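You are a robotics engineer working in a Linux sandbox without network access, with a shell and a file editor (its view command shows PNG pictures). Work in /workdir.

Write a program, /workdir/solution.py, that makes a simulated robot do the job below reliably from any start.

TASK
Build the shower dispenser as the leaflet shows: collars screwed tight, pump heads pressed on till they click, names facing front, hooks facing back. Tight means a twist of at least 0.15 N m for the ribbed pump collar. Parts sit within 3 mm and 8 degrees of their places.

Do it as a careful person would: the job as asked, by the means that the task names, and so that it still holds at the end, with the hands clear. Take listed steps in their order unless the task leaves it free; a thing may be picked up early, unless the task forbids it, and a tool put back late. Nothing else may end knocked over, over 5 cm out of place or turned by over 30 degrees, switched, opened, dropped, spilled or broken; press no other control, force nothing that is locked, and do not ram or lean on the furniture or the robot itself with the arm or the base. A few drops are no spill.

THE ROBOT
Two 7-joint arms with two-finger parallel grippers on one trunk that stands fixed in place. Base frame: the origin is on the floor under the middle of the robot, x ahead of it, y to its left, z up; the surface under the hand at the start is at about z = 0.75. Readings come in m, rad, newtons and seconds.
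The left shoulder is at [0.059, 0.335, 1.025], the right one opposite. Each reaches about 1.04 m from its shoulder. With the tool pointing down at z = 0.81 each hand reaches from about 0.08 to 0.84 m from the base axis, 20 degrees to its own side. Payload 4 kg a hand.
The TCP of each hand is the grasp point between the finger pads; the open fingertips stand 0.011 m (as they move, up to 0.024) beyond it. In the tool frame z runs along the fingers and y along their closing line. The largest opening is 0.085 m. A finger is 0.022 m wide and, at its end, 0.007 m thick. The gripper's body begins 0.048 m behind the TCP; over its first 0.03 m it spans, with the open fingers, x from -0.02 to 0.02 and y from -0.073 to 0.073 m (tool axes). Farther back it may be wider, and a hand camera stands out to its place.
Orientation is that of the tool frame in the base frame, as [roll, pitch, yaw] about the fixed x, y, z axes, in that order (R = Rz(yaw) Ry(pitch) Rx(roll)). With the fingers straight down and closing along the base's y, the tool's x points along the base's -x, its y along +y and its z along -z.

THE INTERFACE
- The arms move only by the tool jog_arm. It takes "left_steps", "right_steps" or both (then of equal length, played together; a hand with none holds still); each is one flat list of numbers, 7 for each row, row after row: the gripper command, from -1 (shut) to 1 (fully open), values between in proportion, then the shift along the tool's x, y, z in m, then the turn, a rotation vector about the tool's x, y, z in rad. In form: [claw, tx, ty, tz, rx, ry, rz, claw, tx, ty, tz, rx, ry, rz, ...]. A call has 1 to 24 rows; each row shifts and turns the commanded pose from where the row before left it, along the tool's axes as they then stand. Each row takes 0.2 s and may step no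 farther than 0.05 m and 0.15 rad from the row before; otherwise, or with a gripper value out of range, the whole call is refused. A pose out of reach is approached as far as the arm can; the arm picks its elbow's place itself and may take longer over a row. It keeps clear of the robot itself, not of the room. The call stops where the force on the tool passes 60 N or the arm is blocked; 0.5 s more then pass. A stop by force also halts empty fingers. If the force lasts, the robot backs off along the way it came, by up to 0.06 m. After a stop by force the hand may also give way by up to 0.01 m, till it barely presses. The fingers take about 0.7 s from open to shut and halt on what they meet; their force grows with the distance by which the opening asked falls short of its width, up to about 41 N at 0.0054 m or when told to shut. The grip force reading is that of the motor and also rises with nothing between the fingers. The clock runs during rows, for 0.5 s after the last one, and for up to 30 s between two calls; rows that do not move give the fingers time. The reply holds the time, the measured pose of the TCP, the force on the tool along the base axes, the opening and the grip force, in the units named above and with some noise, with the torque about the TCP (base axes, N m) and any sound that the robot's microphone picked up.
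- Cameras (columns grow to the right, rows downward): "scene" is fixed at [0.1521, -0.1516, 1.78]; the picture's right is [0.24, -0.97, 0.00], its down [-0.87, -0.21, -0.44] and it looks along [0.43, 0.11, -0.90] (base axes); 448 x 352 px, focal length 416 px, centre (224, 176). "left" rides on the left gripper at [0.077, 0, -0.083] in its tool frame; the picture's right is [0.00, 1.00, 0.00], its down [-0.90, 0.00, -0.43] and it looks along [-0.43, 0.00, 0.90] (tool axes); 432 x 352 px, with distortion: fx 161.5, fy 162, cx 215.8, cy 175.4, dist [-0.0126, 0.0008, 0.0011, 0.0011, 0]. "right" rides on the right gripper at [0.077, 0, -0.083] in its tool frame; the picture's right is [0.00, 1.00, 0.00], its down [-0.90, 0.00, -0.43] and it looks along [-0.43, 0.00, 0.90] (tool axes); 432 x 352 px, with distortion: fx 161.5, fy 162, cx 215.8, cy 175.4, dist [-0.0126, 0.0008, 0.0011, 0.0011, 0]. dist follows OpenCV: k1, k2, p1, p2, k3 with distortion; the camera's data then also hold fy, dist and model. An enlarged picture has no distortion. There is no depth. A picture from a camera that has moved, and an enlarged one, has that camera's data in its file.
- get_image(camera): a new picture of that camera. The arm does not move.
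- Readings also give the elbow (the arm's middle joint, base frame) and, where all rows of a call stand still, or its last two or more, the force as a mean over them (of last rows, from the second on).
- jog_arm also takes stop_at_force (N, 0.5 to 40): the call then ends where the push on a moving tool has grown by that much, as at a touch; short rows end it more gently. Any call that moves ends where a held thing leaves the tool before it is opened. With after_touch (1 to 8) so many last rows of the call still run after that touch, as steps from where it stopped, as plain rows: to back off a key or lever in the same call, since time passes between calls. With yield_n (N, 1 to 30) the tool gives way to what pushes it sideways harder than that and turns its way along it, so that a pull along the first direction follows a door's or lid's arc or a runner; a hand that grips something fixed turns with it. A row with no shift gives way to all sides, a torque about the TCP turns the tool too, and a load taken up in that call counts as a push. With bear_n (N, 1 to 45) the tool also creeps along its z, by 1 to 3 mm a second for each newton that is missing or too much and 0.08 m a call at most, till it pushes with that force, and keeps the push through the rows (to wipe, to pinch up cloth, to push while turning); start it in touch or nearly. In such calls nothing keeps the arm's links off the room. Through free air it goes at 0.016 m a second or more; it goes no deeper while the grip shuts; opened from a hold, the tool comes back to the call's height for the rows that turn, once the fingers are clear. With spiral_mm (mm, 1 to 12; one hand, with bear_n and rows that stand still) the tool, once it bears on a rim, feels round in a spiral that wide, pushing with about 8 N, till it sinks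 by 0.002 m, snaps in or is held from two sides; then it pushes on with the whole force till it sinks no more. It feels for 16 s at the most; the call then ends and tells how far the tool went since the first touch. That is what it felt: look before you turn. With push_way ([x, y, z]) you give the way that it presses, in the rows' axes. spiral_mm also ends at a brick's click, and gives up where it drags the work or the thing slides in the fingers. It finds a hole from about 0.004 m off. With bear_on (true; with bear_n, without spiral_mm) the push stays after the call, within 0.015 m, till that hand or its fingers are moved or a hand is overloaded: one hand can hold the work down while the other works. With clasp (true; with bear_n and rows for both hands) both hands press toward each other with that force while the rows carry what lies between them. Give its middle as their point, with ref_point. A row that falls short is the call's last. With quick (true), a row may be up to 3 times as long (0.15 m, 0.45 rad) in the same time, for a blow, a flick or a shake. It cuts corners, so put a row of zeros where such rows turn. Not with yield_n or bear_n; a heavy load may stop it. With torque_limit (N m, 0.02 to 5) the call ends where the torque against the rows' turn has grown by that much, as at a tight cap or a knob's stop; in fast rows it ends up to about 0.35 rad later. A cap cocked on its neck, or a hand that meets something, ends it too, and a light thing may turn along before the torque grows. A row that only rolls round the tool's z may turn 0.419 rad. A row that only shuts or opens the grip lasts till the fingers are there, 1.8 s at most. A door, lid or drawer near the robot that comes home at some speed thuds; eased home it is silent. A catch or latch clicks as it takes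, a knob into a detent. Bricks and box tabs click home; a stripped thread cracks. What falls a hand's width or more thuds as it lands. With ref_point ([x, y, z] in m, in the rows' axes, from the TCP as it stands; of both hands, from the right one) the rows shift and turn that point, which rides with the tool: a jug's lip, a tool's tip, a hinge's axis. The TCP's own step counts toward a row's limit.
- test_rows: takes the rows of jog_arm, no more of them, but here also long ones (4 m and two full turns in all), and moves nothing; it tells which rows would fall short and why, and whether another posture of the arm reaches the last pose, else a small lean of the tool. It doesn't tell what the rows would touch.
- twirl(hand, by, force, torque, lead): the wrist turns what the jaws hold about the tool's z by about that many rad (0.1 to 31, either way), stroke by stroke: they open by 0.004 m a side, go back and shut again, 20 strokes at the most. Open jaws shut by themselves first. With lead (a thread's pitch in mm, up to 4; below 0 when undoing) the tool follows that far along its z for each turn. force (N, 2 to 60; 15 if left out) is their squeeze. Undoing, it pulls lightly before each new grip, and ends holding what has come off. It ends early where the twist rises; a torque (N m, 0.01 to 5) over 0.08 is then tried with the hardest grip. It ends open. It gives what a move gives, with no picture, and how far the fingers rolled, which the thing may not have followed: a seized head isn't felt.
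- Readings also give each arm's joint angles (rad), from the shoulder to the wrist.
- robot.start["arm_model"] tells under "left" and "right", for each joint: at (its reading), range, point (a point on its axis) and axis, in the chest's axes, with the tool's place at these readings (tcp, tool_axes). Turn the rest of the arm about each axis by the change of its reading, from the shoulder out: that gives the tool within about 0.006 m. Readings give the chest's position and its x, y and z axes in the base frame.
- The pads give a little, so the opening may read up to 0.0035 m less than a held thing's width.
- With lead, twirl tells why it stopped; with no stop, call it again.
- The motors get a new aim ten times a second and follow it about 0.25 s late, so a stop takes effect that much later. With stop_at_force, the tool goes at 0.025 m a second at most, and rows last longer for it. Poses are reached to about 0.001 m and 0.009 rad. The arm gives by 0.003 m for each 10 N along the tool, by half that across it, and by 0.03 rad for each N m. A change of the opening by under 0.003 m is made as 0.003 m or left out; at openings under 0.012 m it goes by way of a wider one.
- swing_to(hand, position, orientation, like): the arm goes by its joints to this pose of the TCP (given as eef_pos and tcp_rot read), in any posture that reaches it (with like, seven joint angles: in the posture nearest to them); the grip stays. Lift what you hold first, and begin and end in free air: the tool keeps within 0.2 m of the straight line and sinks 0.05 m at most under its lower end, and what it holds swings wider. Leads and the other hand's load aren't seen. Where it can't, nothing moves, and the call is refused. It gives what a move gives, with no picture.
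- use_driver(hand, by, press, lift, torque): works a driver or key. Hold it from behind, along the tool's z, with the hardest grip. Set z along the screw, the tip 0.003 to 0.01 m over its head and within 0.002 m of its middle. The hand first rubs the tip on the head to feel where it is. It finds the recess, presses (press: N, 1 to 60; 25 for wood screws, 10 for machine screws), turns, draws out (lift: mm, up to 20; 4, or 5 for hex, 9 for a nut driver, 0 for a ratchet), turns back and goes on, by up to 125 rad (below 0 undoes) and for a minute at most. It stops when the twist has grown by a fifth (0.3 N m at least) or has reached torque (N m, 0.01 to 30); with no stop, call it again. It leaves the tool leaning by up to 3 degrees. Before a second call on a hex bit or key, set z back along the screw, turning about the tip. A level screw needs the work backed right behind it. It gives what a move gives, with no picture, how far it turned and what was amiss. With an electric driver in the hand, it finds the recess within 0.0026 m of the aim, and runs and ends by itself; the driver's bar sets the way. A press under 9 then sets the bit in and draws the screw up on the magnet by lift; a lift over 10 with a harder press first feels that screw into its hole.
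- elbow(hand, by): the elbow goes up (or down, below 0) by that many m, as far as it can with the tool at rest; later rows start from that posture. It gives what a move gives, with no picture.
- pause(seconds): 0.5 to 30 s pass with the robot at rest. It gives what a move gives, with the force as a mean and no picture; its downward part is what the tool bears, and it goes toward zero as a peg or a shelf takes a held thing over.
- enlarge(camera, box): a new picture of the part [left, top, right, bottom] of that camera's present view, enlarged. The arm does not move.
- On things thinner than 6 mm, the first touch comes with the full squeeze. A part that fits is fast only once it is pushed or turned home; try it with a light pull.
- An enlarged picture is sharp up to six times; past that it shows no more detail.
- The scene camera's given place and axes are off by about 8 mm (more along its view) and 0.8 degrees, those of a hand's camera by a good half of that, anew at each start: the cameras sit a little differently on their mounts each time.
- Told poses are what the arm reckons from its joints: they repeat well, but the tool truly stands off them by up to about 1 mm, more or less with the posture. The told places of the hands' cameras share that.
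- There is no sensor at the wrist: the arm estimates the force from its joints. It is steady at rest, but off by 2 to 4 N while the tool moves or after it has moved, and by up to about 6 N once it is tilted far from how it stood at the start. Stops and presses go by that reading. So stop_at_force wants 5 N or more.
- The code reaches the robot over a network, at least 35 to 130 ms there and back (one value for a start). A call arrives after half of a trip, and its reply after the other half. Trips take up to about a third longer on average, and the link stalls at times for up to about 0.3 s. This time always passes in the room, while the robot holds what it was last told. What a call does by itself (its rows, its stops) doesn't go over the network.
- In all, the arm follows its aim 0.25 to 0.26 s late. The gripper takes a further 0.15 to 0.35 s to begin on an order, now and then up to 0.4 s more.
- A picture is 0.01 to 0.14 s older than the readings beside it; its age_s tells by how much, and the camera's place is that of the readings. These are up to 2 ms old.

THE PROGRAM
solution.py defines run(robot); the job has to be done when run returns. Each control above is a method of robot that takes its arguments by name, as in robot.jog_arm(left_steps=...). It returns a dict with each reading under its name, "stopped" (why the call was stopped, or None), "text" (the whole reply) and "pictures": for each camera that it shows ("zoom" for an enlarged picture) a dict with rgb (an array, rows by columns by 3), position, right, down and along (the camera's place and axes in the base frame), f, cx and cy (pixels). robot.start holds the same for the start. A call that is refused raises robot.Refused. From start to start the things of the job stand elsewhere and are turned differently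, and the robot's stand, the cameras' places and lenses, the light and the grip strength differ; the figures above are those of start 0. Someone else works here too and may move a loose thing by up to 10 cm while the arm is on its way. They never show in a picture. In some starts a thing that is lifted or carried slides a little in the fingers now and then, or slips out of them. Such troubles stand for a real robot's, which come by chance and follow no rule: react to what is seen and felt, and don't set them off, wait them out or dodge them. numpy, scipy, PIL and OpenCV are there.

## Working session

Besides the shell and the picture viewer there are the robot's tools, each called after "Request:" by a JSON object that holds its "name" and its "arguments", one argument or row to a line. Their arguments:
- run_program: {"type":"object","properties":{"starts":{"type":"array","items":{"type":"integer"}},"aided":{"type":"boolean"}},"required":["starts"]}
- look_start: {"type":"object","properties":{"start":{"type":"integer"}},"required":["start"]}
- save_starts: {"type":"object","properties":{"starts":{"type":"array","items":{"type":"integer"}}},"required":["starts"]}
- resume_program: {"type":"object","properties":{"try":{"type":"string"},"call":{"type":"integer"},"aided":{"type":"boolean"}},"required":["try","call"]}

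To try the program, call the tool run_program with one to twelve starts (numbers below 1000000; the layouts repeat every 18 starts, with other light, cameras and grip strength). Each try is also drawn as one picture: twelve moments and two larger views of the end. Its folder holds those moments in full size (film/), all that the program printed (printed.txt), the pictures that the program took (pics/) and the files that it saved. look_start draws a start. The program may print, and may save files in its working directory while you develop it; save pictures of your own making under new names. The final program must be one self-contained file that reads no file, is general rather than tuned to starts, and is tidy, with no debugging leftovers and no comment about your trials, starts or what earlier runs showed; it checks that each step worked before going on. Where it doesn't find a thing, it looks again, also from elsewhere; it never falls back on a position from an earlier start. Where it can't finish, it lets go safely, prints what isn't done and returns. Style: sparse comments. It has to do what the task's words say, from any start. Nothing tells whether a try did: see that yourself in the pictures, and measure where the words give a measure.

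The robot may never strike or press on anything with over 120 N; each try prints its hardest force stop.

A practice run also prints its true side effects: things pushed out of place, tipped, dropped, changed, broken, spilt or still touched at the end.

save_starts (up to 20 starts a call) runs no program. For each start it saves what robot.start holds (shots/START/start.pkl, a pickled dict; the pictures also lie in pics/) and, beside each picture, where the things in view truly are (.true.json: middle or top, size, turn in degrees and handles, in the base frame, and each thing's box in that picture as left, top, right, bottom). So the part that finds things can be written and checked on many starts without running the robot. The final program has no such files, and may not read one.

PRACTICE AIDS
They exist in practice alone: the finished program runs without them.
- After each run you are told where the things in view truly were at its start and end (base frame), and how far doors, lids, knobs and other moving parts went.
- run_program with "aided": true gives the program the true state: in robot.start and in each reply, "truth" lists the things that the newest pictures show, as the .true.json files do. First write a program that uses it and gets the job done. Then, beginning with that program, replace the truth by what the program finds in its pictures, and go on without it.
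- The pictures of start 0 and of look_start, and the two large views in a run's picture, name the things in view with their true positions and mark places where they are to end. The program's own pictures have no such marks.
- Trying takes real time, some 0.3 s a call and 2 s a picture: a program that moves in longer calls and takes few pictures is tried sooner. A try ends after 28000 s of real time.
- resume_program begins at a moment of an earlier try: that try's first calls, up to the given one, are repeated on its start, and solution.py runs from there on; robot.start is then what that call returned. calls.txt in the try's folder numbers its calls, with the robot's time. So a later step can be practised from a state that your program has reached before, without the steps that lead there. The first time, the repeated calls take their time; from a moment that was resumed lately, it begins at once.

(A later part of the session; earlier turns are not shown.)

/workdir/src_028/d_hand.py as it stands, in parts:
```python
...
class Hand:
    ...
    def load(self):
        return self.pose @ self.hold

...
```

View /workdir/tmp/a.png

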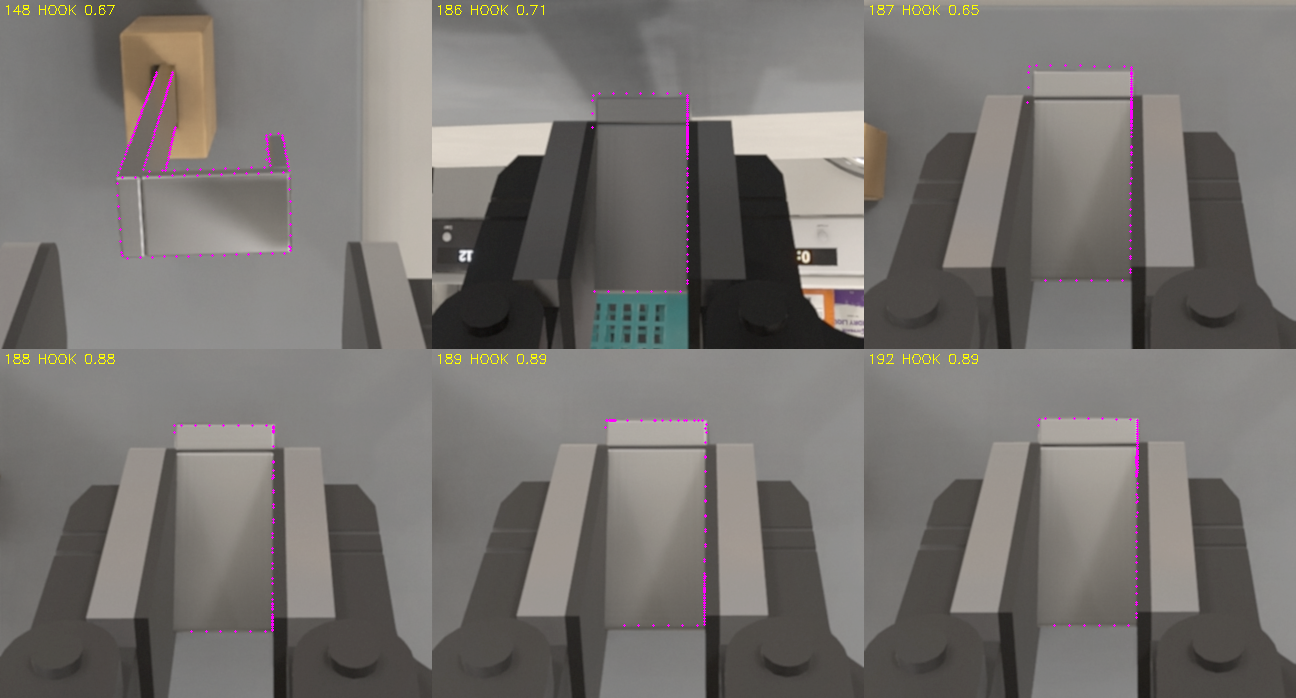

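```bash
cd /workdir; python3 - <<'E'
import pickle, numpy as np
np.set_printoptions(precision=3, suppress=True, linewidth=200)
L=pickle.load(open('runs/028_start158/log.pkl','rb'))
for i in range(672,688):
    c=L['calls'][i]; print(i+1, {k.split('_',1)[-1]:(np.array(v) if isinstance(v,list) else v) for k,v in c.items() if v is not None and 'force' not in k})
E
grep -h "out of reach" runs/02[4-8]*/log.txt | cut -c1-250 | sed 's/.*F \[/[/' | cut -d']' -f2- | sed 's/[0-9.]\+/N/g' | sort | uniq -c | sort -rn | head -20
```

```text
673 {}
674 {'eef_pos': array([0.63 , 0.158, 0.827]), 'tcp_rot': array([ 2.73 , -0.7  ,  0.075]), 'opening': 0.0381, 'joint angles': array([ 1.084,  1.311,  0.335,  0.562,  0.492,  1.276, -1.222]), 'clock': 1248.8}
675 {'eef_pos': array([0.664, 0.146, 0.793]), 'tcp_rot': array([ 2.73 , -0.7  ,  0.075]), 'opening': 0.0381, 'joint angles': array([ 1.021,  1.396,  0.335,  0.468,  0.487,  1.257, -1.196]), 'clock': 1251.3}
676 {'eef_pos': array([0.663, 0.146, 0.793]), 'tcp_rot': array([ 2.73 , -0.7  ,  0.075]), 'opening': 0.0381, 'joint angles': array([ 1.023,  1.398,  0.335,  0.464,  0.487,  1.258, -1.197]), 'clock': 1252.3}
677 {'eef_pos': array([0.663, 0.146, 0.793]), 'tcp_rot': array([ 2.73 , -0.7  ,  0.075]), 'opening': 0.0143, 'joint angles': array([ 1.023,  1.398,  0.335,  0.464,  0.487,  1.258, -1.197]), 'clock': 1253.6}
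678 {'eef_pos': array([0.663, 0.146, 0.805]), 'tcp_rot': array([ 2.73 , -0.7  ,  0.075]), 'opening': 0.0143, 'joint angles': array([ 1.023,  1.379,  0.335,  0.469,  0.485,  1.267, -1.185]), 'clock': 1255.0}
679 {}
680 {'eef_pos': array([0.663, 0.147, 0.857]), 'tcp_rot': array([ 2.728, -0.7  ,  0.075]), 'opening': 0.0143, 'joint angles': array([ 1.019,  1.319,  0.333,  0.438,  0.482,  1.335, -1.124]), 'clock': 1257.6}
681 {'eef_pos': array([0.626, 0.149, 0.785]), 'tcp_rot': array([ 2.623, -0.75 ,  0.293]), 'opening': 0.0038, 'joint angles': array([ 1.169,  1.292,  0.41 ,  0.862,  0.586,  0.997, -1.309]), 'clock': 1260.8, 'stopped': 'stopped in row 10 (right hand): the arm was blocked (hand on something outside); the commanded pose is now the measured one'}
682 {'eef_pos': array([ 0.564, -0.269,  0.954]), 'tcp_rot': array([ 2.791, -0.67 ,  1.461]), 'opening': 0.0038, 'joint angles': array([-1.059,  0.873, -1.326,  1.916,  0.506,  0.485,  1.018]), 'clock': 1268.6}
683 {'eef_pos': array([ 0.556, -0.319,  0.824]), 'tcp_rot': array([ 2.726, -0.721,  1.642]), 'opening': 0.0038, 'joint angles': array([-1.131,  1.248, -1.208,  1.908,  0.686,  0.449,  1.326]), 'clock': 1271.9}
684 {'eef_pos': array([ 0.556, -0.319,  0.824]), 'tcp_rot': array([ 2.726, -0.719,  1.642]), 'opening': 0.0038, 'joint angles': array([-1.131,  1.248, -1.208,  1.908,  0.686,  0.449,  1.326]), 'clock': 1273.2}
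685 {'eef_pos': array([ 0.557, -0.318,  0.826]), 'tcp_rot': array([ 2.726, -0.719,  1.642]), 'opening': 0.0038, 'joint angles': array([-1.129,  1.244, -1.21 ,  1.906,  0.684,  0.45 ,  1.325]), 'clock': 1274.4}
686 {'eef_pos': array([ 0.557, -0.318,  0.826]), 'tcp_rot': array([ 2.726, -0.719,  1.642]), 'opening': 0.0347, 'joint angles': array([-1.129,  1.244, -1.21 ,  1.906,  0.684,  0.45 ,  1.325]), 'clock': 1275.7}
687 {'eef_pos': array([ 0.517, -0.388,  0.996]), 'tcp_rot': array([ 3.141, -0.002,  2.953]), 'opening': 0.0347, 'joint angles': array([-0.84 ,  0.887, -1.517,  1.484,  0.883,  1.587,  2.323]), 'clock': 1281.2}
688 {'eef_pos': array([ 0.517, -0.388,  0.995]), 'tcp_rot': array([ 3.141, -0.004,  2.953]), 'opening': 0.0347, 'joint angles': array([-0.838,  0.887, -1.517,  1.484,  0.883,  1.587,  2.323]), 'clock': 1282.2}
     65  ['right hand out of reach, approached as far as the arm can: row N (row N: joint N, N at its end (N is at the shoulder); short by N m and N rad)']
     15  ['left hand out of reach, approached as far as the arm can: row N (row N: joint N at its end (N is at the shoulder); short by N m and N rad)']
      5  ['right hand out of reach, approached as far as the arm can: row N (row N: the arm would meet the other arm; short by N m and N rad)']
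      2  ['right hand out of reach, approached as far as the arm can: row N (row N: joint N at its end (N is at the shoulder); short by N m and N rad)']
```

```bash
cd /workdir; grep -c "out of reach" runs/02[4-8]*/log.txt | grep -v ':0'; cat runs/028_start159/printed.txt; cat runs/028_start144/printed.txt; cat runs/028_start154/printed.txt
```

```text
runs/025_start131/log.txt:4
runs/025_start136/log.txt:2
runs/025_start142/log.txt:65
runs/028_start158/log.txt:1
runs/028_start159/log.txt:15
Looking again, as the left arm can't reach its place.
Looking again, as the left arm can't reach its place.
Looking again, as the left arm can't reach its place.
Stopped, as the left camera can't be calibrated. Not done: the right name plate, the middle name plate, the left name plate, the right bottle, the middle bottle, the left bottle, the right neck seal, the middle neck seal, the left neck seal, the left pump, the middle pump, the right pump, the left collar, the middle collar, the right collar, the left pump head, the middle pump head, the right pump head, the left hook, the right hook
real 357 cpu 49
Looking again, as the neck seal doesn't go in.
Looking again, as the pump head has slipped out.
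Looking again, as the pump head has slipped out.
real 3662 cpu 532
Looking again, as the collar has fallen off its seat.
real 2780 cpu 129
```

```bash
cd /workdir; python3 - <<'E'
import pickle, numpy as np, glob
np.set_printoptions(precision=2, suppress=True, linewidth=200)
for d in sorted(glob.glob('runs/02[78]_*')):
    try: L=pickle.load(open(d+'/log.pkl','rb'))
    except Exception as e: print(d,e); continue
    for h in ('left','right'):
        A=np.array([c[h+'_joint angles'] for c in L['calls'] if c.get(h+'_joint angles') is not None])
        if len(A): print(d[5:],h[0],'min',A.min(0),'max',A.max(0))
s=pickle.load(open('shots/5052/start.pkl','rb'))
print([j['range'] for j in s['arm_model']['left']['joints']] if 'joints' in s['arm_model']['left'] else s['arm_model']['left'])
for n in (4,5,10,12,13,5021,5052,5055,5035,5054,5057):
    try: s=pickle.load(open(f'shots/{n}/start.pkl','rb'))
    except: continue
    print(n,np.array(s['left_joint angles']),np.array(s['left_eef_pos']),np.array(s['left_elbow']), np.array(s['right_eef_pos']))
E
```

```text
027_start144 l min [-0.35  0.33 -0.68  0.05 -0.38  0.61 -0.7 ] max [0.84 1.3  0.14 1.95 0.31 1.79 3.  ]
027_start144 r min [-1.05  0.43 -0.95  0.3  -0.52  0.63 -1.95] max [0.8  1.13 0.72 1.97 0.91 1.76 2.98]
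027_start145 l min [-0.69  0.36 -0.67  0.54 -0.12  0.6  -0.54] max [0.68 1.16 0.16 2.01 0.5  1.63 2.95]
027_start145 r min [-0.83  0.39 -0.83  0.49 -0.46  0.72 -2.  ] max [0.86 1.08 0.61 1.97 0.82 1.66 2.95]
027_start146 l min [-0.91  0.4  -1.18  0.39  0.13  0.64 -0.74] max [ 0.71  1.25 -0.16  2.02  0.74  1.73  2.84]
027_start146 r min [-0.94  0.39 -0.84  0.32 -0.5   0.65 -1.89] max [0.83 1.12 0.67 1.99 0.85 1.74 2.98]
027_start147 l min [-0.69  0.35 -0.63  0.52 -0.21  0.57 -0.4 ] max [0.69 1.04 0.29 2.1  0.56 1.64 2.99]
027_start147 r min [-0.48  0.32 -0.75  0.46 -0.5   0.7  -2.04] max [0.92 1.16 0.66 1.99 0.57 1.63 3.01]
027_start148 l min [-0.86  0.34 -1.47  0.3  -0.44 -0.23 -1.09] max [1.49 1.19 0.99 2.49 2.04 1.76 3.  ]
027_start148 r min [-0.66  0.21 -0.74  0.4  -0.5   0.25 -2.77] max [1.56 1.15 0.76 2.41 1.71 1.66 3.02]
027_start149 l min [-1.17  0.69 -1.47  0.49  0.32  0.98 -0.74] max [ 0.34  1.18 -0.43  1.99  1.1   1.75  2.85]
027_start149 r min [-0.64  0.35 -0.79  0.41 -0.46  0.74 -1.93] max [0.88 1.11 0.61 1.98 0.72 1.66 2.96]
027_start150 l min [-0.74  0.33 -0.73  0.1  -0.82 -0.39 -0.7 ] max [0.88 1.27 0.5  2.28 0.33 1.76 2.98]
027_start150 r min [-1.13  0.43 -1.11  0.29 -0.6   0.71 -2.41] max [0.78 1.15 0.83 1.97 1.02 1.77 2.96]
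027_start151 l min [-0.86  0.4  -0.95  0.56  0.01  0.66 -0.62] max [ 0.61  1.17 -0.01  2.01  0.67  1.64  2.9 ]
027_start151 r min [-0.86  0.39 -0.85  0.49 -0.5   0.71 -1.99] max [0.87 1.06 0.67 1.97 0.84 1.66 2.95]
027_start152 l min [-0.62  0.33 -0.64  0.05 -0.57  0.3  -0.68] max [1.65 1.3  0.77 1.97 1.31 1.79 2.99]
027_start152 r min [-1.14  0.42 -1.12  0.3  -0.52  0.72 -1.99] max [0.79 1.14 0.72 1.97 1.03 1.77 2.96]
027_start153 l min [-0.51  0.34 -0.46  0.54 -0.27  0.58 -0.46] max [0.76 1.14 0.35 2.01 0.36 1.62 3.01]
027_start153 r min [-0.82  0.38 -0.83  0.48 -0.52  0.71 -1.98] max [0.87 1.06 0.7  1.97 0.82 1.67 2.95]
027_start154 l min [-0.74  0.35 -0.73  0.3  -0.39  0.62 -0.85] max [0.69 1.17 0.46 1.99 0.54 1.7  2.94]
027_start154 r min [-0.79  0.38 -0.82  0.49 -0.5   0.7  -1.99] max [0.86 1.08 0.69 1.97 0.79 1.66 2.96]
027_start155 l min [-0.73  0.34 -0.95  0.33 -0.24 -0.1  -0.68] max [0.98 1.26 0.6  2.11 0.6  1.71 2.9 ]
027_start155 r min [-1.03  0.41 -0.97  0.3  -0.49  0.72 -1.91] max [0.81 1.14 0.68 1.97 0.95 1.76 2.98]
028_start144 l min [-0.35  0.33 -0.68  0.07 -0.38  0.61 -0.69] max [0.89 1.29 0.14 1.95 0.3  1.78 2.98]
028_start144 r min [-1.06  0.07 -1.03  0.3  -0.61 -0.61 -2.62] max [0.8  1.26 0.88 2.29 2.72 1.76 3.  ]
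028_start148 l min [-0.68  0.34 -0.62  0.49 -0.21  0.63 -0.4 ] max [0.68 1.05 0.28 2.   0.55 1.65 3.  ]
028_start148 r min [-0.67  0.36 -0.8   0.44 -0.46  0.75 -2.09] max [0.88 1.15 0.6  1.97 0.75 1.67 2.94]
028_start154 l min [-0.71  0.35 -0.73  0.53 -0.09  0.63 -0.56] max [0.69 1.17 0.11 1.99 0.54 1.64 2.94]
028_start154 r min [-0.79  0.   -0.82  0.32 -2.11 -1.06 -1.98] max [1.54 1.36 0.97 2.46 1.87 1.78 2.95]
028_start156 l min [-1.25  0.39 -1.7   0.29 -0.05  1.14 -1.99] max [0.15 1.22 0.13 2.06 1.25 1.84 3.06]
028_start156 r min [-0.49  0.35 -0.77  0.32 -0.43  0.74 -2.04] max [0.89 1.19 0.55 1.96 0.68 1.76 2.96]
028_start157 l min [-0.58  0.31 -0.59  0.49 -0.29  0.53 -0.35] max [0.74 1.03 0.41 2.14 0.49 1.64 3.02]
028_start157 r min [-0.63  0.35 -0.73  0.42 -0.49  0.74 -2.06] max [0.89 1.15 0.65 1.98 0.72 1.63 2.96]
028_start158 l min [-0.65  0.31 -0.62  0.5  -0.53 -0.44 -0.41] max [1.66 1.12 0.92 2.53 0.5  1.64 3.02]
028_start158 r min [-1.13  0.34 -1.56  0.27 -0.45 -0.23 -1.95] max [1.17 1.4  0.59 2.13 1.71 1.95 2.94]
028_start159 l min [ 2.33 -1.16  1.27  1.3   0.72  1.49 -0.58] max [ 3.06 -0.72  1.67  1.66  1.18  1.78  2.4 ]
028_start159 r min [-0.97  0.43 -0.94  0.5   0.03  0.78 -0.56] max [ 0.52  1.1  -0.04  1.77  0.95  1.67  2.91]
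028_start160 l min [-0.49  0.34 -0.6   0.39 -0.18  0.6  -0.59] max [0.79 1.21 0.23 1.99 0.36 1.69 2.97]
028_start160 r min [-0.93  0.4  -0.84  0.34 -0.49  0.66 -1.89] max [0.83 1.11 0.68 1.98 0.83 1.73 2.98]
028_start161 l min [-1.02  0.4  -1.07  0.5   0.08  0.6  -0.6 ] max [ 0.49  1.11 -0.11  2.13  0.8   1.69  2.9 ]
028_start161 r min [-0.86  0.4  -0.89  0.43 -0.46  0.74 -1.93] max [0.86 1.16 0.6  1.98 0.91 1.63 2.89]
028_start162 l min [-0.19  0.31 -0.46  0.04 -0.44  0.62 -0.65] max [0.84 1.3  0.29 1.95 0.29 1.8  3.05]
028_start162 r min [-1.14  0.41 -1.13  0.3  -0.51  0.71 -1.99] max [0.79 1.15 0.72 1.97 1.03 1.77 2.96]
028_start164 l min [-0.54  0.33 -0.59  0.42 -0.22  0.56 -0.58] max [0.82 1.2  0.23 2.04 0.38 1.68 2.96]
028_start164 r min [-1.1   0.39 -1.09  0.34 -0.51  0.73 -1.93] max [0.81 1.13 0.69 1.97 1.03 1.75 2.95]
028_start168 l min [-0.73  0.32 -0.6   0.04 -0.92  0.62 -0.68] max [1.07 1.3  0.91 1.95 0.25 1.81 3.01]
028_start168 r min [-1.1   0.32 -0.93  0.3  -0.51  0.62 -1.96] max [0.8  1.13 0.72 1.96 0.89 1.76 2.98]
{'at': [1.96507, -0.66514, 1.25367, 1.62351, 0.63565, 1.72107, 2.46179], 'range': [[-3.05433, 3.05433], [-2.19911, 2.19911], [-3.05433, 3.05433], [0.03491, 2.53073], [-3.05433, 3.05433], [-2.04204, 2.04204], [-3.05433, 3.05433]], 'point': [[0.06, 0.33, -0.1284], [0.065, 0.3279, 0.0], [0.1207, 0.4454, 0.1655], [0.167, 0.5616, 0.3348], [0.3237, 0.4286, 0.3699], [0.4051, 0.3627, 0.3859], [0.4051, 0.3625, 0.2185]], 'axis': [[0.0, 0.0, -1.0], [0.9233, -0.3842, 0.0], [0.2371, 0.5699, 0.7868], [0.5751, 0.5704, -0.5865], [0.7694, -0.6207, 0.1507], [0.6278, 0.7783, 0.0006], [0.0011, -0.0002, -1.0]], 'slides': [False, False, False, False, False, False, False], 'tcp': [0.4053, 0.3625, 0.0764], 'tool_axes': [[-1.0, -0.001, -0.0011], [-0.001, 1.0, -0.0002],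 [0.0011, -0.0002, -1.0]]}
4 [ 2.43 -0.75  1.44  1.46  0.76  1.74  2.26] [0.47 0.27 1.08] [0.28 0.51 1.34] [ 0.43 -0.17  1.06]
5 [ 2.34 -0.77  1.31  1.46  0.77  1.83  2.26] [0.46 0.29 1.11] [0.27 0.53 1.33] [ 0.44 -0.14  1.05]
10 [ 2.44 -0.8   1.45  1.53  0.8   1.68  2.22] [0.48 0.26 1.06] [0.29 0.51 1.32] [ 0.45 -0.1   1.08]
12 [ 0.26  0.34  0.65  1.62 -0.22  1.25 -2.71] [0.48 0.42 1.01] [0.2  0.3  1.42] [ 0.38 -0.02  1.06]
13 [ 0.76  0.51  1.28  1.6  -0.49  1.4  -2.57] [0.48 0.36 1.02] [0.22 0.19 1.39] [ 0.44 -0.14  1.05]
5021 [ 2.33 -0.74  1.36  1.48  0.74  1.77  2.29] [0.46 0.29 1.1 ] [0.26 0.53 1.34] [ 0.43 -0.16  1.11]
5052 [ 1.97 -0.67  1.25  1.62  0.64  1.72  2.46] [0.41 0.36 1.1 ] [0.17 0.56 1.36] [ 0.53 -0.11  1.02]
5055 [ 2.41 -0.78  1.46  1.56  0.78  1.65  2.23] [0.47 0.27 1.05] [0.28 0.52 1.33] [ 0.49 -0.23  1.06]
5035 [ 0.5   0.41  0.92  1.43 -0.33  1.46 -2.73] [0.51 0.37 1.06] [0.22 0.25 1.41] [ 0.45 -0.07  1.05]
5054 [ 0.57  0.42  1.14  1.32 -0.38  1.63 -2.63] [0.49 0.39 1.11] [0.21 0.24 1.41] [ 0.45 -0.1   1.05]
5057 [ 0.54  0.45  0.95  1.39 -0.36  1.49 -2.74] [0.52 0.36 1.06] [0.22 0.24 1.4 ] [ 0.51 -0.19  1.03]
```

```bash
cd /workdir; grep -n -B14 -A45 "doesn't go in" runs/028_start144/log.txt | cut -c1-230 | head -130; grep -n "60 N\|passed" runs/028_start144/log.txt | cut -c1-300
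```

```text
120-265/70    > jog_arm 6 [ 542. -191.  878.] w22.0 F [-0.8, 0.7, 1.5] ['touch']
121-268/70    > jog_arm 6 [ 540.5 -191.6  878. ] w22.0 F [0.2, 1.0, 2.0] ['touch']
122-271/70    > jog_arm 6 [ 540.6 -191.5  878. ] w22.0 F [-0.2, 0.8, 1.3] ['touch']
123-274/70    > jog_arm 6 [ 539.4 -193.1  878. ] w22.0 F [-0.3, 1.0, 1.2] ['touch']
124-277/70    > jog_arm 6 [ 540.2 -194.2  877.9] w22.0 F [-0.1, 0.3, 1.7] ['touch']
125-280/70    > jog_arm 6 [ 540.3 -195.4  878. ] w22.0 F [-0.2, 0.7, 1.4] ['touch']
126-281/71    LIH neck seal q0.85 [0.4 0.1 24.4|-179.9 -0.1 -179.9] w22.0
127-284/71    > jog_arm 6 [ 541.  -196.   877.9] w22.0 F [-0.2, 0.7, 1.1] ['touch']
128-287/71    > jog_arm 6 [ 542.  -195.4  878.2] w22.0 F [0.2, 0.9, 1.0] ['touch']
129-290/71    > jog_arm 6 [ 542.7 -196.2  878. ] w22.0 F [0.3, 0.8, 0.1] ['touch']
130-293/71    > jog_arm 6 [ 544.8 -195.5  877.9] w22.0 F [0.4, 0.9, 0.0] ['touch']
131-296/71    > jog_arm 6 [ 543.8 -194.1  877.3] w22.0 F [0.2, 2.0, 0.5] ['touch']
132-299/71    > jog_arm 6 [ 544.3 -193.6  877.4] w22.0 F [0.6, 1.9, 0.6] ['touch']
133-300/72    LIH neck seal q0.84 [0.3 -0.1 24.2|-179.9 -0.1 -179.9] w22.0
134:301/72    !! lower_in the neck seal doesn't go in w22.0 [544.3 -193.7 879.2|-179.7 -0.2 -180.0]
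135:301/72   !! put the neck seal doesn't go in w22.0 [544.3 -193.7 879.2|-179.7 -0.2 -180.0]
136-301/72  *put_down l t=503
137-301/72   free_place None -> ([431.6 -125.9 760.1|0.0 0.0 0.0] R)
138-303/73   LIH neck seal q0.86 [0.4 -0.0 24.3|-179.9 -0.1 -179.9] w22.0
139-305/73   > jog_arm 5 [ 432.1 -125.6  784.2] w22.0 F [0.5, 1.0, 1.6] ['touch']
140-306/73   > jog_arm 5 [ 432.1 -125.6  784.2] w22.0 F [0.8, 1.1, 1.7] ['touch']
141-308/73  *search l neck seal None [ 432.2 -125.4  854.5] 0.2050 t=516
142-308/73   *survey l [ 292.2 -265.4] [572.2  14.6] 0.2050 neck seal t=516
143-317/77  *pick l neck seal[431.5 -126.2 760.0|0.0 0.0 0.0]q0.63 t=528
144-320/78   look_closely neck seal[431.3 -125.8 760.0|0.0 0.1 0.0]q0.86 -> None
145-326/79   LIH neck seal q0.86 [0.2 -0.0 27.8|179.9 -0.3 -179.9] w10.4
146-326/79  *put l -1 t=539
147-328/80    base True q0.66 [541.8 -125.7 794.1|-0.0 0.0 -0.1]
148-329/81    LIH neck seal q0.86 [0.2 -0.0 27.8|179.9 -0.3 -179.9] w10.4
149-329/81   seat [542.6 -194.1 847.1|-0.0 0.0 -0.1]
150-332/81    > jog_arm 6 [ 542.5 -194.6  878.4] w10.4 F [-0.5, -0.1, 1.7] ['touch']
151-332/81   lower_in over 3.5 off [-0.1 -0.5]
152-337/81    > jog_arm 6 [ 543.2 -194.6  880.9] w0.0 F [-0.7, 0.3, 1.5] ['touch']
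153-338/81    > jog_arm 6 [ 543.3 -194.4  880.8] w0.0 F [-0.4, -0.2, 2.2] ['touch']
154-339/81    > jog_arm 15 [ 543.  -194.1  880.9] w0.0 F [-1.0, 0.3, 2.4] ['touch']
155-341/81    > jog_arm 6 [ 543.6 -194.5  880.9] w0.0 F [-1.0, 0.7, 1.6] ['touch']
156-343/81   press neck seal[542.6 -194.1 847.1|-0.0 0.0 -0.1]q0.86 -> -0.0003
157-344/82   inspect neck seal[542.1 -193.4 847.1|0.0 0.0 -0.1]q0.87 -> True
158-344/82 *mount_part l neck seal 0 t=565
159-344/82  *pick l neck seal[534.3 134.6 770.3|0.0 0.0 0.0]q0.63 t=565
160-347/83   look_closely neck seal[534.4 134.8 770.3|0.0 0.1 0.0]q0.89 -> None
161-353/84   LIH neck seal q0.89 [-0.1 -0.0 27.2|179.7 -0.4 179.8] w22.0
162-353/84  *put l 0 t=577
163-356/85    base True q0.64 [541.5 -125.6 794.1|-0.0 0.0 -0.1]
164-357/86    LIH neck seal q0.85 [-0.3 -0.1 27.2|179.7 -0.4 179.8] w22.0
165-357/86   seat [541.0 -125.7 847.1|-0.0 0.0 -0.1]
166-360/86    > jog_arm 6 [ 541.8 -125.2  877.2] w22.0 F [0.2, 0.2, 0.8] ['touch']
167-360/86   lower_in over 2.9 off [1.3 0.4]
168-365/86    > jog_arm 6 [ 541.8 -126.3  880.8] w0.0 F [-0.1, 0.4, 1.6] ['touch']
169-366/86    > jog_arm 6 [ 541.8 -126.2  880.8] w0.0 F [-0.5, 0.3, 1.5] ['touch']
170-367/86    > jog_arm 15 [ 542.1 -126.   880.8] w0.0 F [0.1, 0.5, 2.0] ['touch']
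171-369/86    > jog_arm 6 [ 541.6 -126.   880.8] w0.0 F [0.1, 1.0, 2.1] ['touch']
172-370/86    > jog_arm 6 [ 542.1 -126.3  880.8] w0.0 F [0.7, 0.6, 1.8] ['touch']
173-371/86   press neck seal[541.0 -125.7 847.1|-0.0 0.0 -0.1]q0.85 -> -0.0003
174-372/87   inspect neck seal[541.6 -125.4 847.1|-0.1 0.0 -0.1]q0.87 -> True
175-372/87 *mount_part l neck seal 1 t=606
176-372/87  *pick l neck seal[534.6 214.4 770.2|-0.0 0.0 -0.0]q0.66 t=606
177-375/88   look_closely neck seal[534.5 214.8 770.3|-0.0 0.1 -0.0]q0.90 -> None
178-381/89   LIH neck seal q0.87 [0.1 0.2 27.0|-179.8 -0.3 180.0] w22.0
179-381/89  *put l 1 t=618
180-384/90    base True q0.65 [541.3 -125.3 794.1|-0.0 0.0 -0.1]
343:688/129    > jog_arm 40 [546.5 -54.8 924.2] w0.0 F [0.3, 0.7, 1.2] ['heard: snap', 'stopped in row 11 (right hand): the force on the tool passed its limit at 60 N (the readings are from after the stop); the commanded pose is now the measured one']
```

```bash
cd /workdir; grep -n -B12 -A50 "fallen off" runs/028_start154/log.txt | cut -c1-200 | head -100
```

```text
180-353/95   seat [543.2 -92.6 785.0|0.0 -0.0 0.0]
181-356/95    > jog_arm 6 [544.  -92.8 912.2] w14.1 F [-2.1, 1.3, 0.4] ['touch']
182-356/95   lower_in over 28.1 off [ 0.7 -0. ]
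183-357/95   > jog_arm 30 [543.5 -91.9 884.1] w14.1 F [-2.8, -1.2, 2.0] ['touch']
184-360/96   inspect pump[543.6 -91.9 785.2|-0.1 0.1 0.0]q0.70 -> True
185-360/96 *mount_part r collar 1 t=647
186-360/96  *pick r collar[590.1 -214.3 759.8|0.0 0.0 0.0]q0.57 t=647
187-363/97   look_closely collar[589.4 -214.9 760.7|0.0 -0.0 0.0]q0.88 -> None
188-369/98   LIH collar q0.89 [0.2 -0.1 26.4|179.8 0.7 -179.9] w31.2
189-369/98  *put r 1 t=660
190-370/98    > jog_arm  [562.8  41.8 933.8] w0.0 F [0.0, 0.3, 0.1] ['heard: thud', 'stopped in row 22 (right hand): the held thing left the tool; the commanded pose is now the measured one']
191-370/98    !! aim_at the collar has slipped out w0.0 [562.8 41.8 933.8|179.8 -0.9 -179.9]
192:373/99   !! put the collar has fallen off its seat w39.9 [562.6 41.8 934.0|179.8 -0.9 -179.8]
193-374/99  *search r collar None [562.7  41.8 934. ] 0.2050 t=669
194-374/99   *survey r [422.7 -98.2] [702.7 181.8] 0.2050 collar t=669
195-383/103    spot 10.4s (collar[651.0 41.0 777.9|180.0 -0.0 0.0]q0.65 collar[446.8 167.9 766.1|-0.1 89.9 -0.4]q0.53 collar[446.8 139.7 770.5|-0.1 89.4 -0.1]q0.51 collar[494.9 77.4 766.2|-0.9 89.9 90
196-383/103  *pick r collar[651.0 41.0 777.9|180.0 -0.0 0.0]q0.65 180 t=681
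197-385/104   look_closely collar[650.6 40.7 778.3|180.0 -0.1 -0.0]q0.69 -> None
198-388/105   look_closely collar[650.1 40.5 777.9|179.9 -0.1 0.0]q0.79 -> None
199-393/106   LIH collar q0.75 [0.0 0.5 8.9|-0.1 -0.0 -150.3] w32.7
200-393/106  *put_down r None t=705
201-393/106   free_place None -> ([656.7 -160.5 777.5|180.0 0.0 -120.0] R)
202-395/107   LIH collar q0.74 [-0.7 0.9 6.3|-0.1 -0.0 -150.3] w32.7
203-397/107   > jog_arm 5 [ 656.4 -159.9  786.8] w32.7 F [-1.8, -0.3, 2.6] ['touch']
204-398/107   > jog_arm 5 [ 656.3 -160.   786.8] w32.7 F [-2.0, -0.4, 2.4] ['touch']
205-400/107  *pick r collar[657.2 -160.8 777.5|180.0 0.0 -120.0]q0.74 140 t=720
206-402/108   look_closely collar[655.8 -160.6 777.8|-180.0 0.0 -120.0]q0.71 -> None
207-406/109   look_closely collar[656.9 -161.5 777.7|-179.9 -0.0 -120.0]q0.70 -> None
208-412/110   LIH collar q0.74 [-1.9 1.3 13.5|-22.6 -33.7 -143.2] w32.7
209-412/110  *put_down r None t=740
210-412/110   free_place None -> ([423.0 -70.5 776.2|90.0 60.0 90.0] R)
211-415/111   LIH collar q0.63 [-9.8 1.7 20.9|-22.5 -33.6 -143.1] w32.7
212-417/111   > jog_arm 5 [412.7 -67.8 786.3] w32.7 F [-2.3, -0.2, 3.8] ['touch']
213-418/111   > jog_arm 5 [412.5 -67.9 786.3] w32.7 F [-2.6, -0.3, 3.8] ['touch']
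214-420/111  *pick r collar[422.3 -69.6 776.2|90.0 60.0 90.0]q0.63 90 t=765
215-424/112   look_closely collar[421.4 -69.9 776.4|90.0 60.0 90.4]q0.58 -> None
216-427/113   look_closely collar[421.3 -69.8 776.2|90.1 60.0 90.1]q0.66 -> None
217-433/114   LIH collar q0.68 [9.0 0.1 15.4|-89.8 -59.9 89.9] w32.7
218-433/114  *put_down r None t=791
219-433/114   free_place None -> ([656.7 -16.8 776.2|90.0 60.0 -0.0] R)
220-435/115   LIH collar q0.73 [8.4 0.9 14.8|-90.0 -59.9 90.0] w32.7
221-437/115   > jog_arm 5 [655.  -26.  791.5] w32.7 F [-2.4, -0.4, 1.7] ['touch']
222-438/115   > jog_arm 5 [655.  -25.9 791.5] w32.7 F [-2.3, -0.2, 1.5] ['touch']
223-440/115  *pick r collar[655.9 -17.6 776.2|90.0 60.0 -0.0]q0.73 40 t=806
224-442/116   look_closely collar[654.4 -17.6 776.1|90.0 60.0 -0.1]q0.73 -> None
225-446/117   look_closely collar[656.1 -20.0 776.0|90.0 60.0 -0.5]q0.71 -> None
226-453/118   LIH collar q0.75 [9.2 0.9 27.5|-156.9 -33.7 142.9] w32.7
227-453/118  *put_down r None t=830
228-453/118   free_place None -> ([431.7 -25.5 760.0|0.0 0.0 30.0] R)
229-456/119   LIH collar q0.72 [11.4 0.4 28.8|-156.9 -33.6 142.9] w32.7
230-458/119   > jog_arm 5 [422.1 -26.2 789.2] w32.7 F [-2.4, 0.6, 2.1] ['touch']
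231-459/119   > jog_arm 5 [422.2 -26.2 789.2] w32.7 F [-2.1, 0.7, 2.4] ['touch']
232-461/119  *pick r collar[432.1 -25.9 760.0|0.0 0.0 30.0]q0.72 t=850
233-464/120   look_closely collar[431.9 -26.5 760.8|-0.0 -0.1 30.0]q0.87 -> None
234-469/121   LIH collar q0.84 [0.8 0.0 26.8|-179.8 0.1 150.2] w32.7
235-469/121  *put r 1 t=862
236-471/122    base True q0.67 [541.6 -24.7 794.0|0.0 -0.0 -0.0]
237-472/123    LIH collar q0.81 [0.9 -0.3 26.9|-179.9 0.2 150.2] w32.7
238-472/123   seat [542.8 42.6 844.0|0.0 -0.0 -0.0]
239-474/123    > jog_arm 6 [544.   42.7 878.8] w32.7 F [-1.2, 1.0, 1.1] ['touch']
240-474/123   lower_in over 7.9 off [ 0.5 -0.2]
241-475/123    > jog_arm  [543.4  43.3 875.8] w32.7 F [-6.5, -1.2, 16.5] ['', 'T0.08 yaw-56']
242-476/123    > jog_arm  [543.3  43.4 875.6] w32.7 F [-7.5, -1.2, 15.8] ['', 'T0.12 yaw-88']
```

```bash
cd /workdir; sed -n 240,275p runs/028_start154/log.txt | cut -c1-140; sed -n 95,119p runs/028_start144/log.txt | cut -c1-160;  sed -n 320,347p runs/028_start144/log.txt | cut -c1-200
```

```text
474/123   lower_in over 7.9 off [ 0.5 -0.2]
475/123    > jog_arm  [543.4  43.3 875.8] w32.7 F [-6.5, -1.2, 16.5] ['', 'T0.08 yaw-56']
476/123    > jog_arm  [543.3  43.4 875.6] w32.7 F [-7.5, -1.2, 15.8] ['', 'T0.12 yaw-88']
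484/123    > jog_arm  [542.8  44.5 873.3] w31.2 F [-4.1, -0.1, 14.8] ['', 'T0.01 yaw-57']
485/123    > jog_arm  [543.2  44.6 873.1] w31.2 F [-6.1, -0.7, 14.4] ['', 'T0.03 yaw-88']
493/123    > jog_arm  [543.8  43.4 870.9] w32.7 F [-4.1, -3.0, 15.1] ['', 'T-0.02 yaw-57']
494/123    > jog_arm  [543.3  43.2 870.7] w32.7 F [-3.1, -1.7, 16.3] ['', 'T0.05 yaw-88']
502/123    > jog_arm  [542.8  43.7 870.3] w31.5 F [-1.2, 0.7, 1.5] ['STOP', 'T0.03 yaw76']
503/123    > jog_arm  [543.1  44.2 870.3] w31.5 F [-4.8, -3.3, 14.5] ['', 'T0.38 yaw73']
504/123    > jog_arm  [542.9  43.9 870.3] w31.5 F [-5.1, -2.2, 14.6] ['', 'T0.66 yaw69']
505/123    > jog_arm  [543.   44.1 870.2] w31.5 F [-4.6, -3.6, 13.8] ['', 'T0.93 yaw65']
505/123   screw over -0.7
509/123 *mount_part r collar 0 t=973
509/123  *pick r collar[590.1 -294.5 759.9|0.0 0.0 0.0]q0.61 t=973
512/124   look_closely collar[589.6 -294.4 760.6|-0.0 -0.1 0.0]q0.89 -> None
518/125   LIH collar q0.90 [0.3 -0.0 27.3|-179.9 0.2 -180.0] w31.2
518/125  *put r 0 t=987
520/126    base True q0.69 [542.4 -24.3 794.0|0.0 -0.0 -0.3]
521/127    LIH collar q0.82 [0.2 -0.1 27.0|-179.9 0.3 -180.0] w31.2
521/127   seat [543.8 -25.1 844.0|0.0 -0.0 -0.3]
524/127    > jog_arm 6 [544.  -25.1 883.7] w31.2 F [-0.9, 0.7, 2.7] ['touch']
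524/127   lower_in over 12.7 off [-0.2 -0.3]
525/127    > jog_arm  [543.8 -24.8 877. ] w31.2 F [-4.4, -1.1, 16.3] ['', 'T0.17 yaw-57']
526/127    > jog_arm  [543.6 -24.7 876.7] w31.2 F [-5.2, -0.4, 15.3] ['', 'T0.00 yaw-99']
534/127    > jog_arm  [543.3 -23.9 874.6] w32.3 F [-5.3, 0.4, 14.4] ['', 'T0.08 yaw-56']
535/127    > jog_arm  [544.1 -23.5 874.1] w32.3 F [-5.6, -0.8, 16.6] ['', 'T0.11 yaw-98']
543/127    > jog_arm  [543.3 -22.8 872.1] w32.7 F [-6.4, -1.4, 14.7] ['', 'T0.09 yaw-57']
544/127    > jog_arm  [543.8 -22.8 871.7] w32.7 F [-4.1, -0.1, 15.4] ['', 'T0.16 yaw-98']
552/127    > jog_arm  [543.2 -23.2 870.4] w31.2 F [-0.7, -0.1, 0.7] ['STOP', 'T0.03 yaw92']
553/127    > jog_arm  [543.4 -23.  870.3] w31.2 F [-3.3, -2.9, 13.8] ['', 'T0.35 yaw89']
554/127    > jog_arm  [543.3 -23.1 870.1] w31.5 F [-5.5, -3.0, 14.3] ['', 'T0.67 yaw86']
555/127    > jog_arm  [543.3 -23.  870. ] w31.5 F [-5.9, -3.0, 14.6] ['', 'T0.77 yaw81']
555/127   screw over -1.0
559/127 *mount_part r collar -1 t=1096
559/127  *pick r collar[590.2 -374.6 760.0|-0.0 0.0 -0.0]q0.56 t=1096
564/128   look_closely collar[589.6 -374.6 760.9|-0.0 -0.0 0.0]q0.86 -> None
200/66    LIH neck seal q0.82 [0.4 0.0 24.3|-179.9 0.0 -179.9] w22.0
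200/66   seat [541.5 -193.8 847.1|-0.0 0.0 -0.1]
203/66    > jog_arm 6 [ 542.2 -193.7  877.3] w22.0 F [0.2, 1.1, 2.4] ['touch']
204/67    LIH neck seal q0.85 [0.4 0.2 24.3|-179.9 0.0 -179.9] w22.0
207/67    > jog_arm 6 [ 542.5 -193.4  877.5] w22.0 F [-0.6, 0.4, 1.2] ['touch']
210/67    > jog_arm 6 [ 541.9 -193.3  877.6] w22.0 F [0.3, 0.4, 0.5] ['touch']
213/67    > jog_arm 6 [ 541.1 -193.9  877.4] w22.0 F [-0.2, 1.4, 2.3] ['touch']
216/67    > jog_arm 6 [ 540.8 -194.1  877.3] w22.0 F [0.1, 1.3, 1.5] ['touch']
220/67    > jog_arm 6 [ 541.7 -194.1  877.4] w22.0 F [0.8, 2.3, 0.1] ['touch']
223/67    > jog_arm 6 [ 542.9 -194.6  877.7] w22.0 F [0.0, 1.5, 0.0] ['touch']
224/68    LIH neck seal q0.86 [0.4 -0.1 24.3|-179.9 -0.0 -179.9] w22.0
227/68    > jog_arm 6 [ 543.7 -192.   878.1] w22.0 F [-0.2, 1.2, 1.4] ['touch']
230/68    > jog_arm 6 [ 542.9 -191.6  878.1] w22.0 F [-0.1, 0.5, 0.5] ['touch']
233/68    > jog_arm 6 [ 541.2 -192.3  878. ] w22.0 F [0.5, 0.7, 0.8] ['touch']
236/68    > jog_arm 6 [ 540.6 -193.2  878.1] w22.0 F [0.4, -0.1, 0.6] ['touch']
239/68    > jog_arm 6 [ 541.6 -193.7  877.1] w22.0 F [-0.7, 0.3, 0.8] ['touch']
242/68    > jog_arm 6 [ 540.9 -194.9  878.2] w22.0 F [-0.4, -0.2, 1.1] ['touch']
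243/69    LIH neck seal q0.85 [0.6 0.0 24.5|-179.9 -0.0 -179.9] w22.0
246/69    > jog_arm 6 [ 541.7 -195.5  878.2] w22.0 F [0.4, 0.0, 0.9] ['touch']
249/69    > jog_arm 6 [ 542.5 -196.1  877.9] w22.0 F [0.5, -0.1, 1.4] ['touch']
252/69    > jog_arm 6 [ 542.9 -194.1  877.7] w22.0 F [0.3, 0.6, 0.7] ['touch']
255/69    > jog_arm 6 [ 543.4 -194.1  877.5] w22.0 F [-0.1, 0.7, 0.3] ['touch']
258/69    > jog_arm 6 [ 544.4 -192.1  878.1] w22.0 F [0.0, -0.4, 0.4] ['touch']
261/69    > jog_arm 6 [ 543.  -191.7  877.9] w22.0 F [-0.1, -0.6, 0.2] ['touch']
262/70    LIH neck seal q0.84 [0.3 -0.0 24.4|-179.9 -0.1 -179.9] w22.0
647/119 *mount_part r pump head 1 t=1173
647/119  *pick r pump head[520.3 -315.0 760.2|0.0 0.0 -0.8]q0.54 t=1173
650/120   look_closely pump head[521.1 -314.6 760.1|0.0 0.0 0.1]q0.73 -> None
656/121   LIH pump head q0.68 [0.5 -0.3 28.7|179.8 0.0 179.8] w24.8
656/121  *put r 1 t=1185
657/121    > jog_arm  [ 561.7 -299.1  873.9] w0.0 F [0.5, -1.5, 0.2] ['stopped in row 6 (right hand): the held thing left the tool; the commanded pose is now the measured one']
657/121    !! aim_at the pump head has slipped out w0.0 [561.7 -299.1 873.9|179.9 0.0 179.9]
657/121   !! put the pump head has slipped out w0.0 [561.7 -299.1 873.9|179.9 0.0 179.9]
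658/121  *search r pump head None [ 561.9 -299.   873.7] 0.2050 t=1189
658/121   *survey r [ 421.9 -439. ] [ 701.9 -159. ] 0.2050 pump head t=1189
667/125    spot 105.2s (pump head[582.0 -319.4 760.5|0.0 -0.0 32.4]q0.52 pump head[520.1 -397.7 755.8|-10.7 2.6 0.7]q0.42 pump head[439.7 -409.5 768.8|-178.9 -0.3 113.3]q0.32 pump head[663.5 -422.6 74
667/125  *pick r pump head[582.0 -319.4 760.5|0.0 -0.0 32.4]q0.52 t=1201
670/126   look_closely pump head[581.9 -319.4 760.3|-0.0 -0.0 32.8]q0.70 -> None
675/127   LIH pump head q0.57 [0.3 -0.1 28.1|-179.9 0.1 149.9] w24.8
675/127  *put r 1 t=1241
677/128    base True q0.55 [546.9 -122.6 793.8|-0.0 0.0 0.1]
678/129    LIH pump head q0.45 [-0.2 0.3 28.0|-179.9 0.1 150.1] w24.8
678/129   seat [546.8 -55.2 879.8|-0.0 0.0 0.1]
680/129    > jog_arm 6 [547.2 -54.7 916.3] w24.8 F [-1.7, 0.0, 0.9] ['touch']
680/129   lower_in over 8.5 off [0.8 0.7]
681/129   > jog_arm 30 [546.8 -54.9 912.4] w24.8 F [-0.3, -1.6, 0.2] ['touch']
686/129    > jog_arm 6 [547.3 -54.8 928.7] w0.0 F [0.0, 0.2, 1.7] ['touch']
687/129    > jog_arm 6 [547.3 -54.4 928.6] w0.0 F [0.5, -0.3, 1.4] ['touch']
688/129    > jog_arm 40 [546.5 -54.8 924.2] w0.0 F [0.3, 0.7, 1.2] ['heard: snap', 'stopped in row 11 (right hand): the force on the tool passed its limit at 60 N (the readings are from after the stop
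690/129    > jog_arm 6 [547.7 -54.9 924.4] w0.0 F [-0.5, -1.2, 2.1] ['touch']
691/129    > jog_arm 6 [548.2 -54.6 924.3] w0.0 F [-1.7, -0.4, 2.5] ['touch']
692/129   press pump head[546.8 -55.2 879.8|-0.0 0.0 0.1]q0.45 -> 0.0015
693/130   inspect pump head[547.2 -54.6 879.8|-0.4 -0.0 -0.2]q0.62 -> True
```

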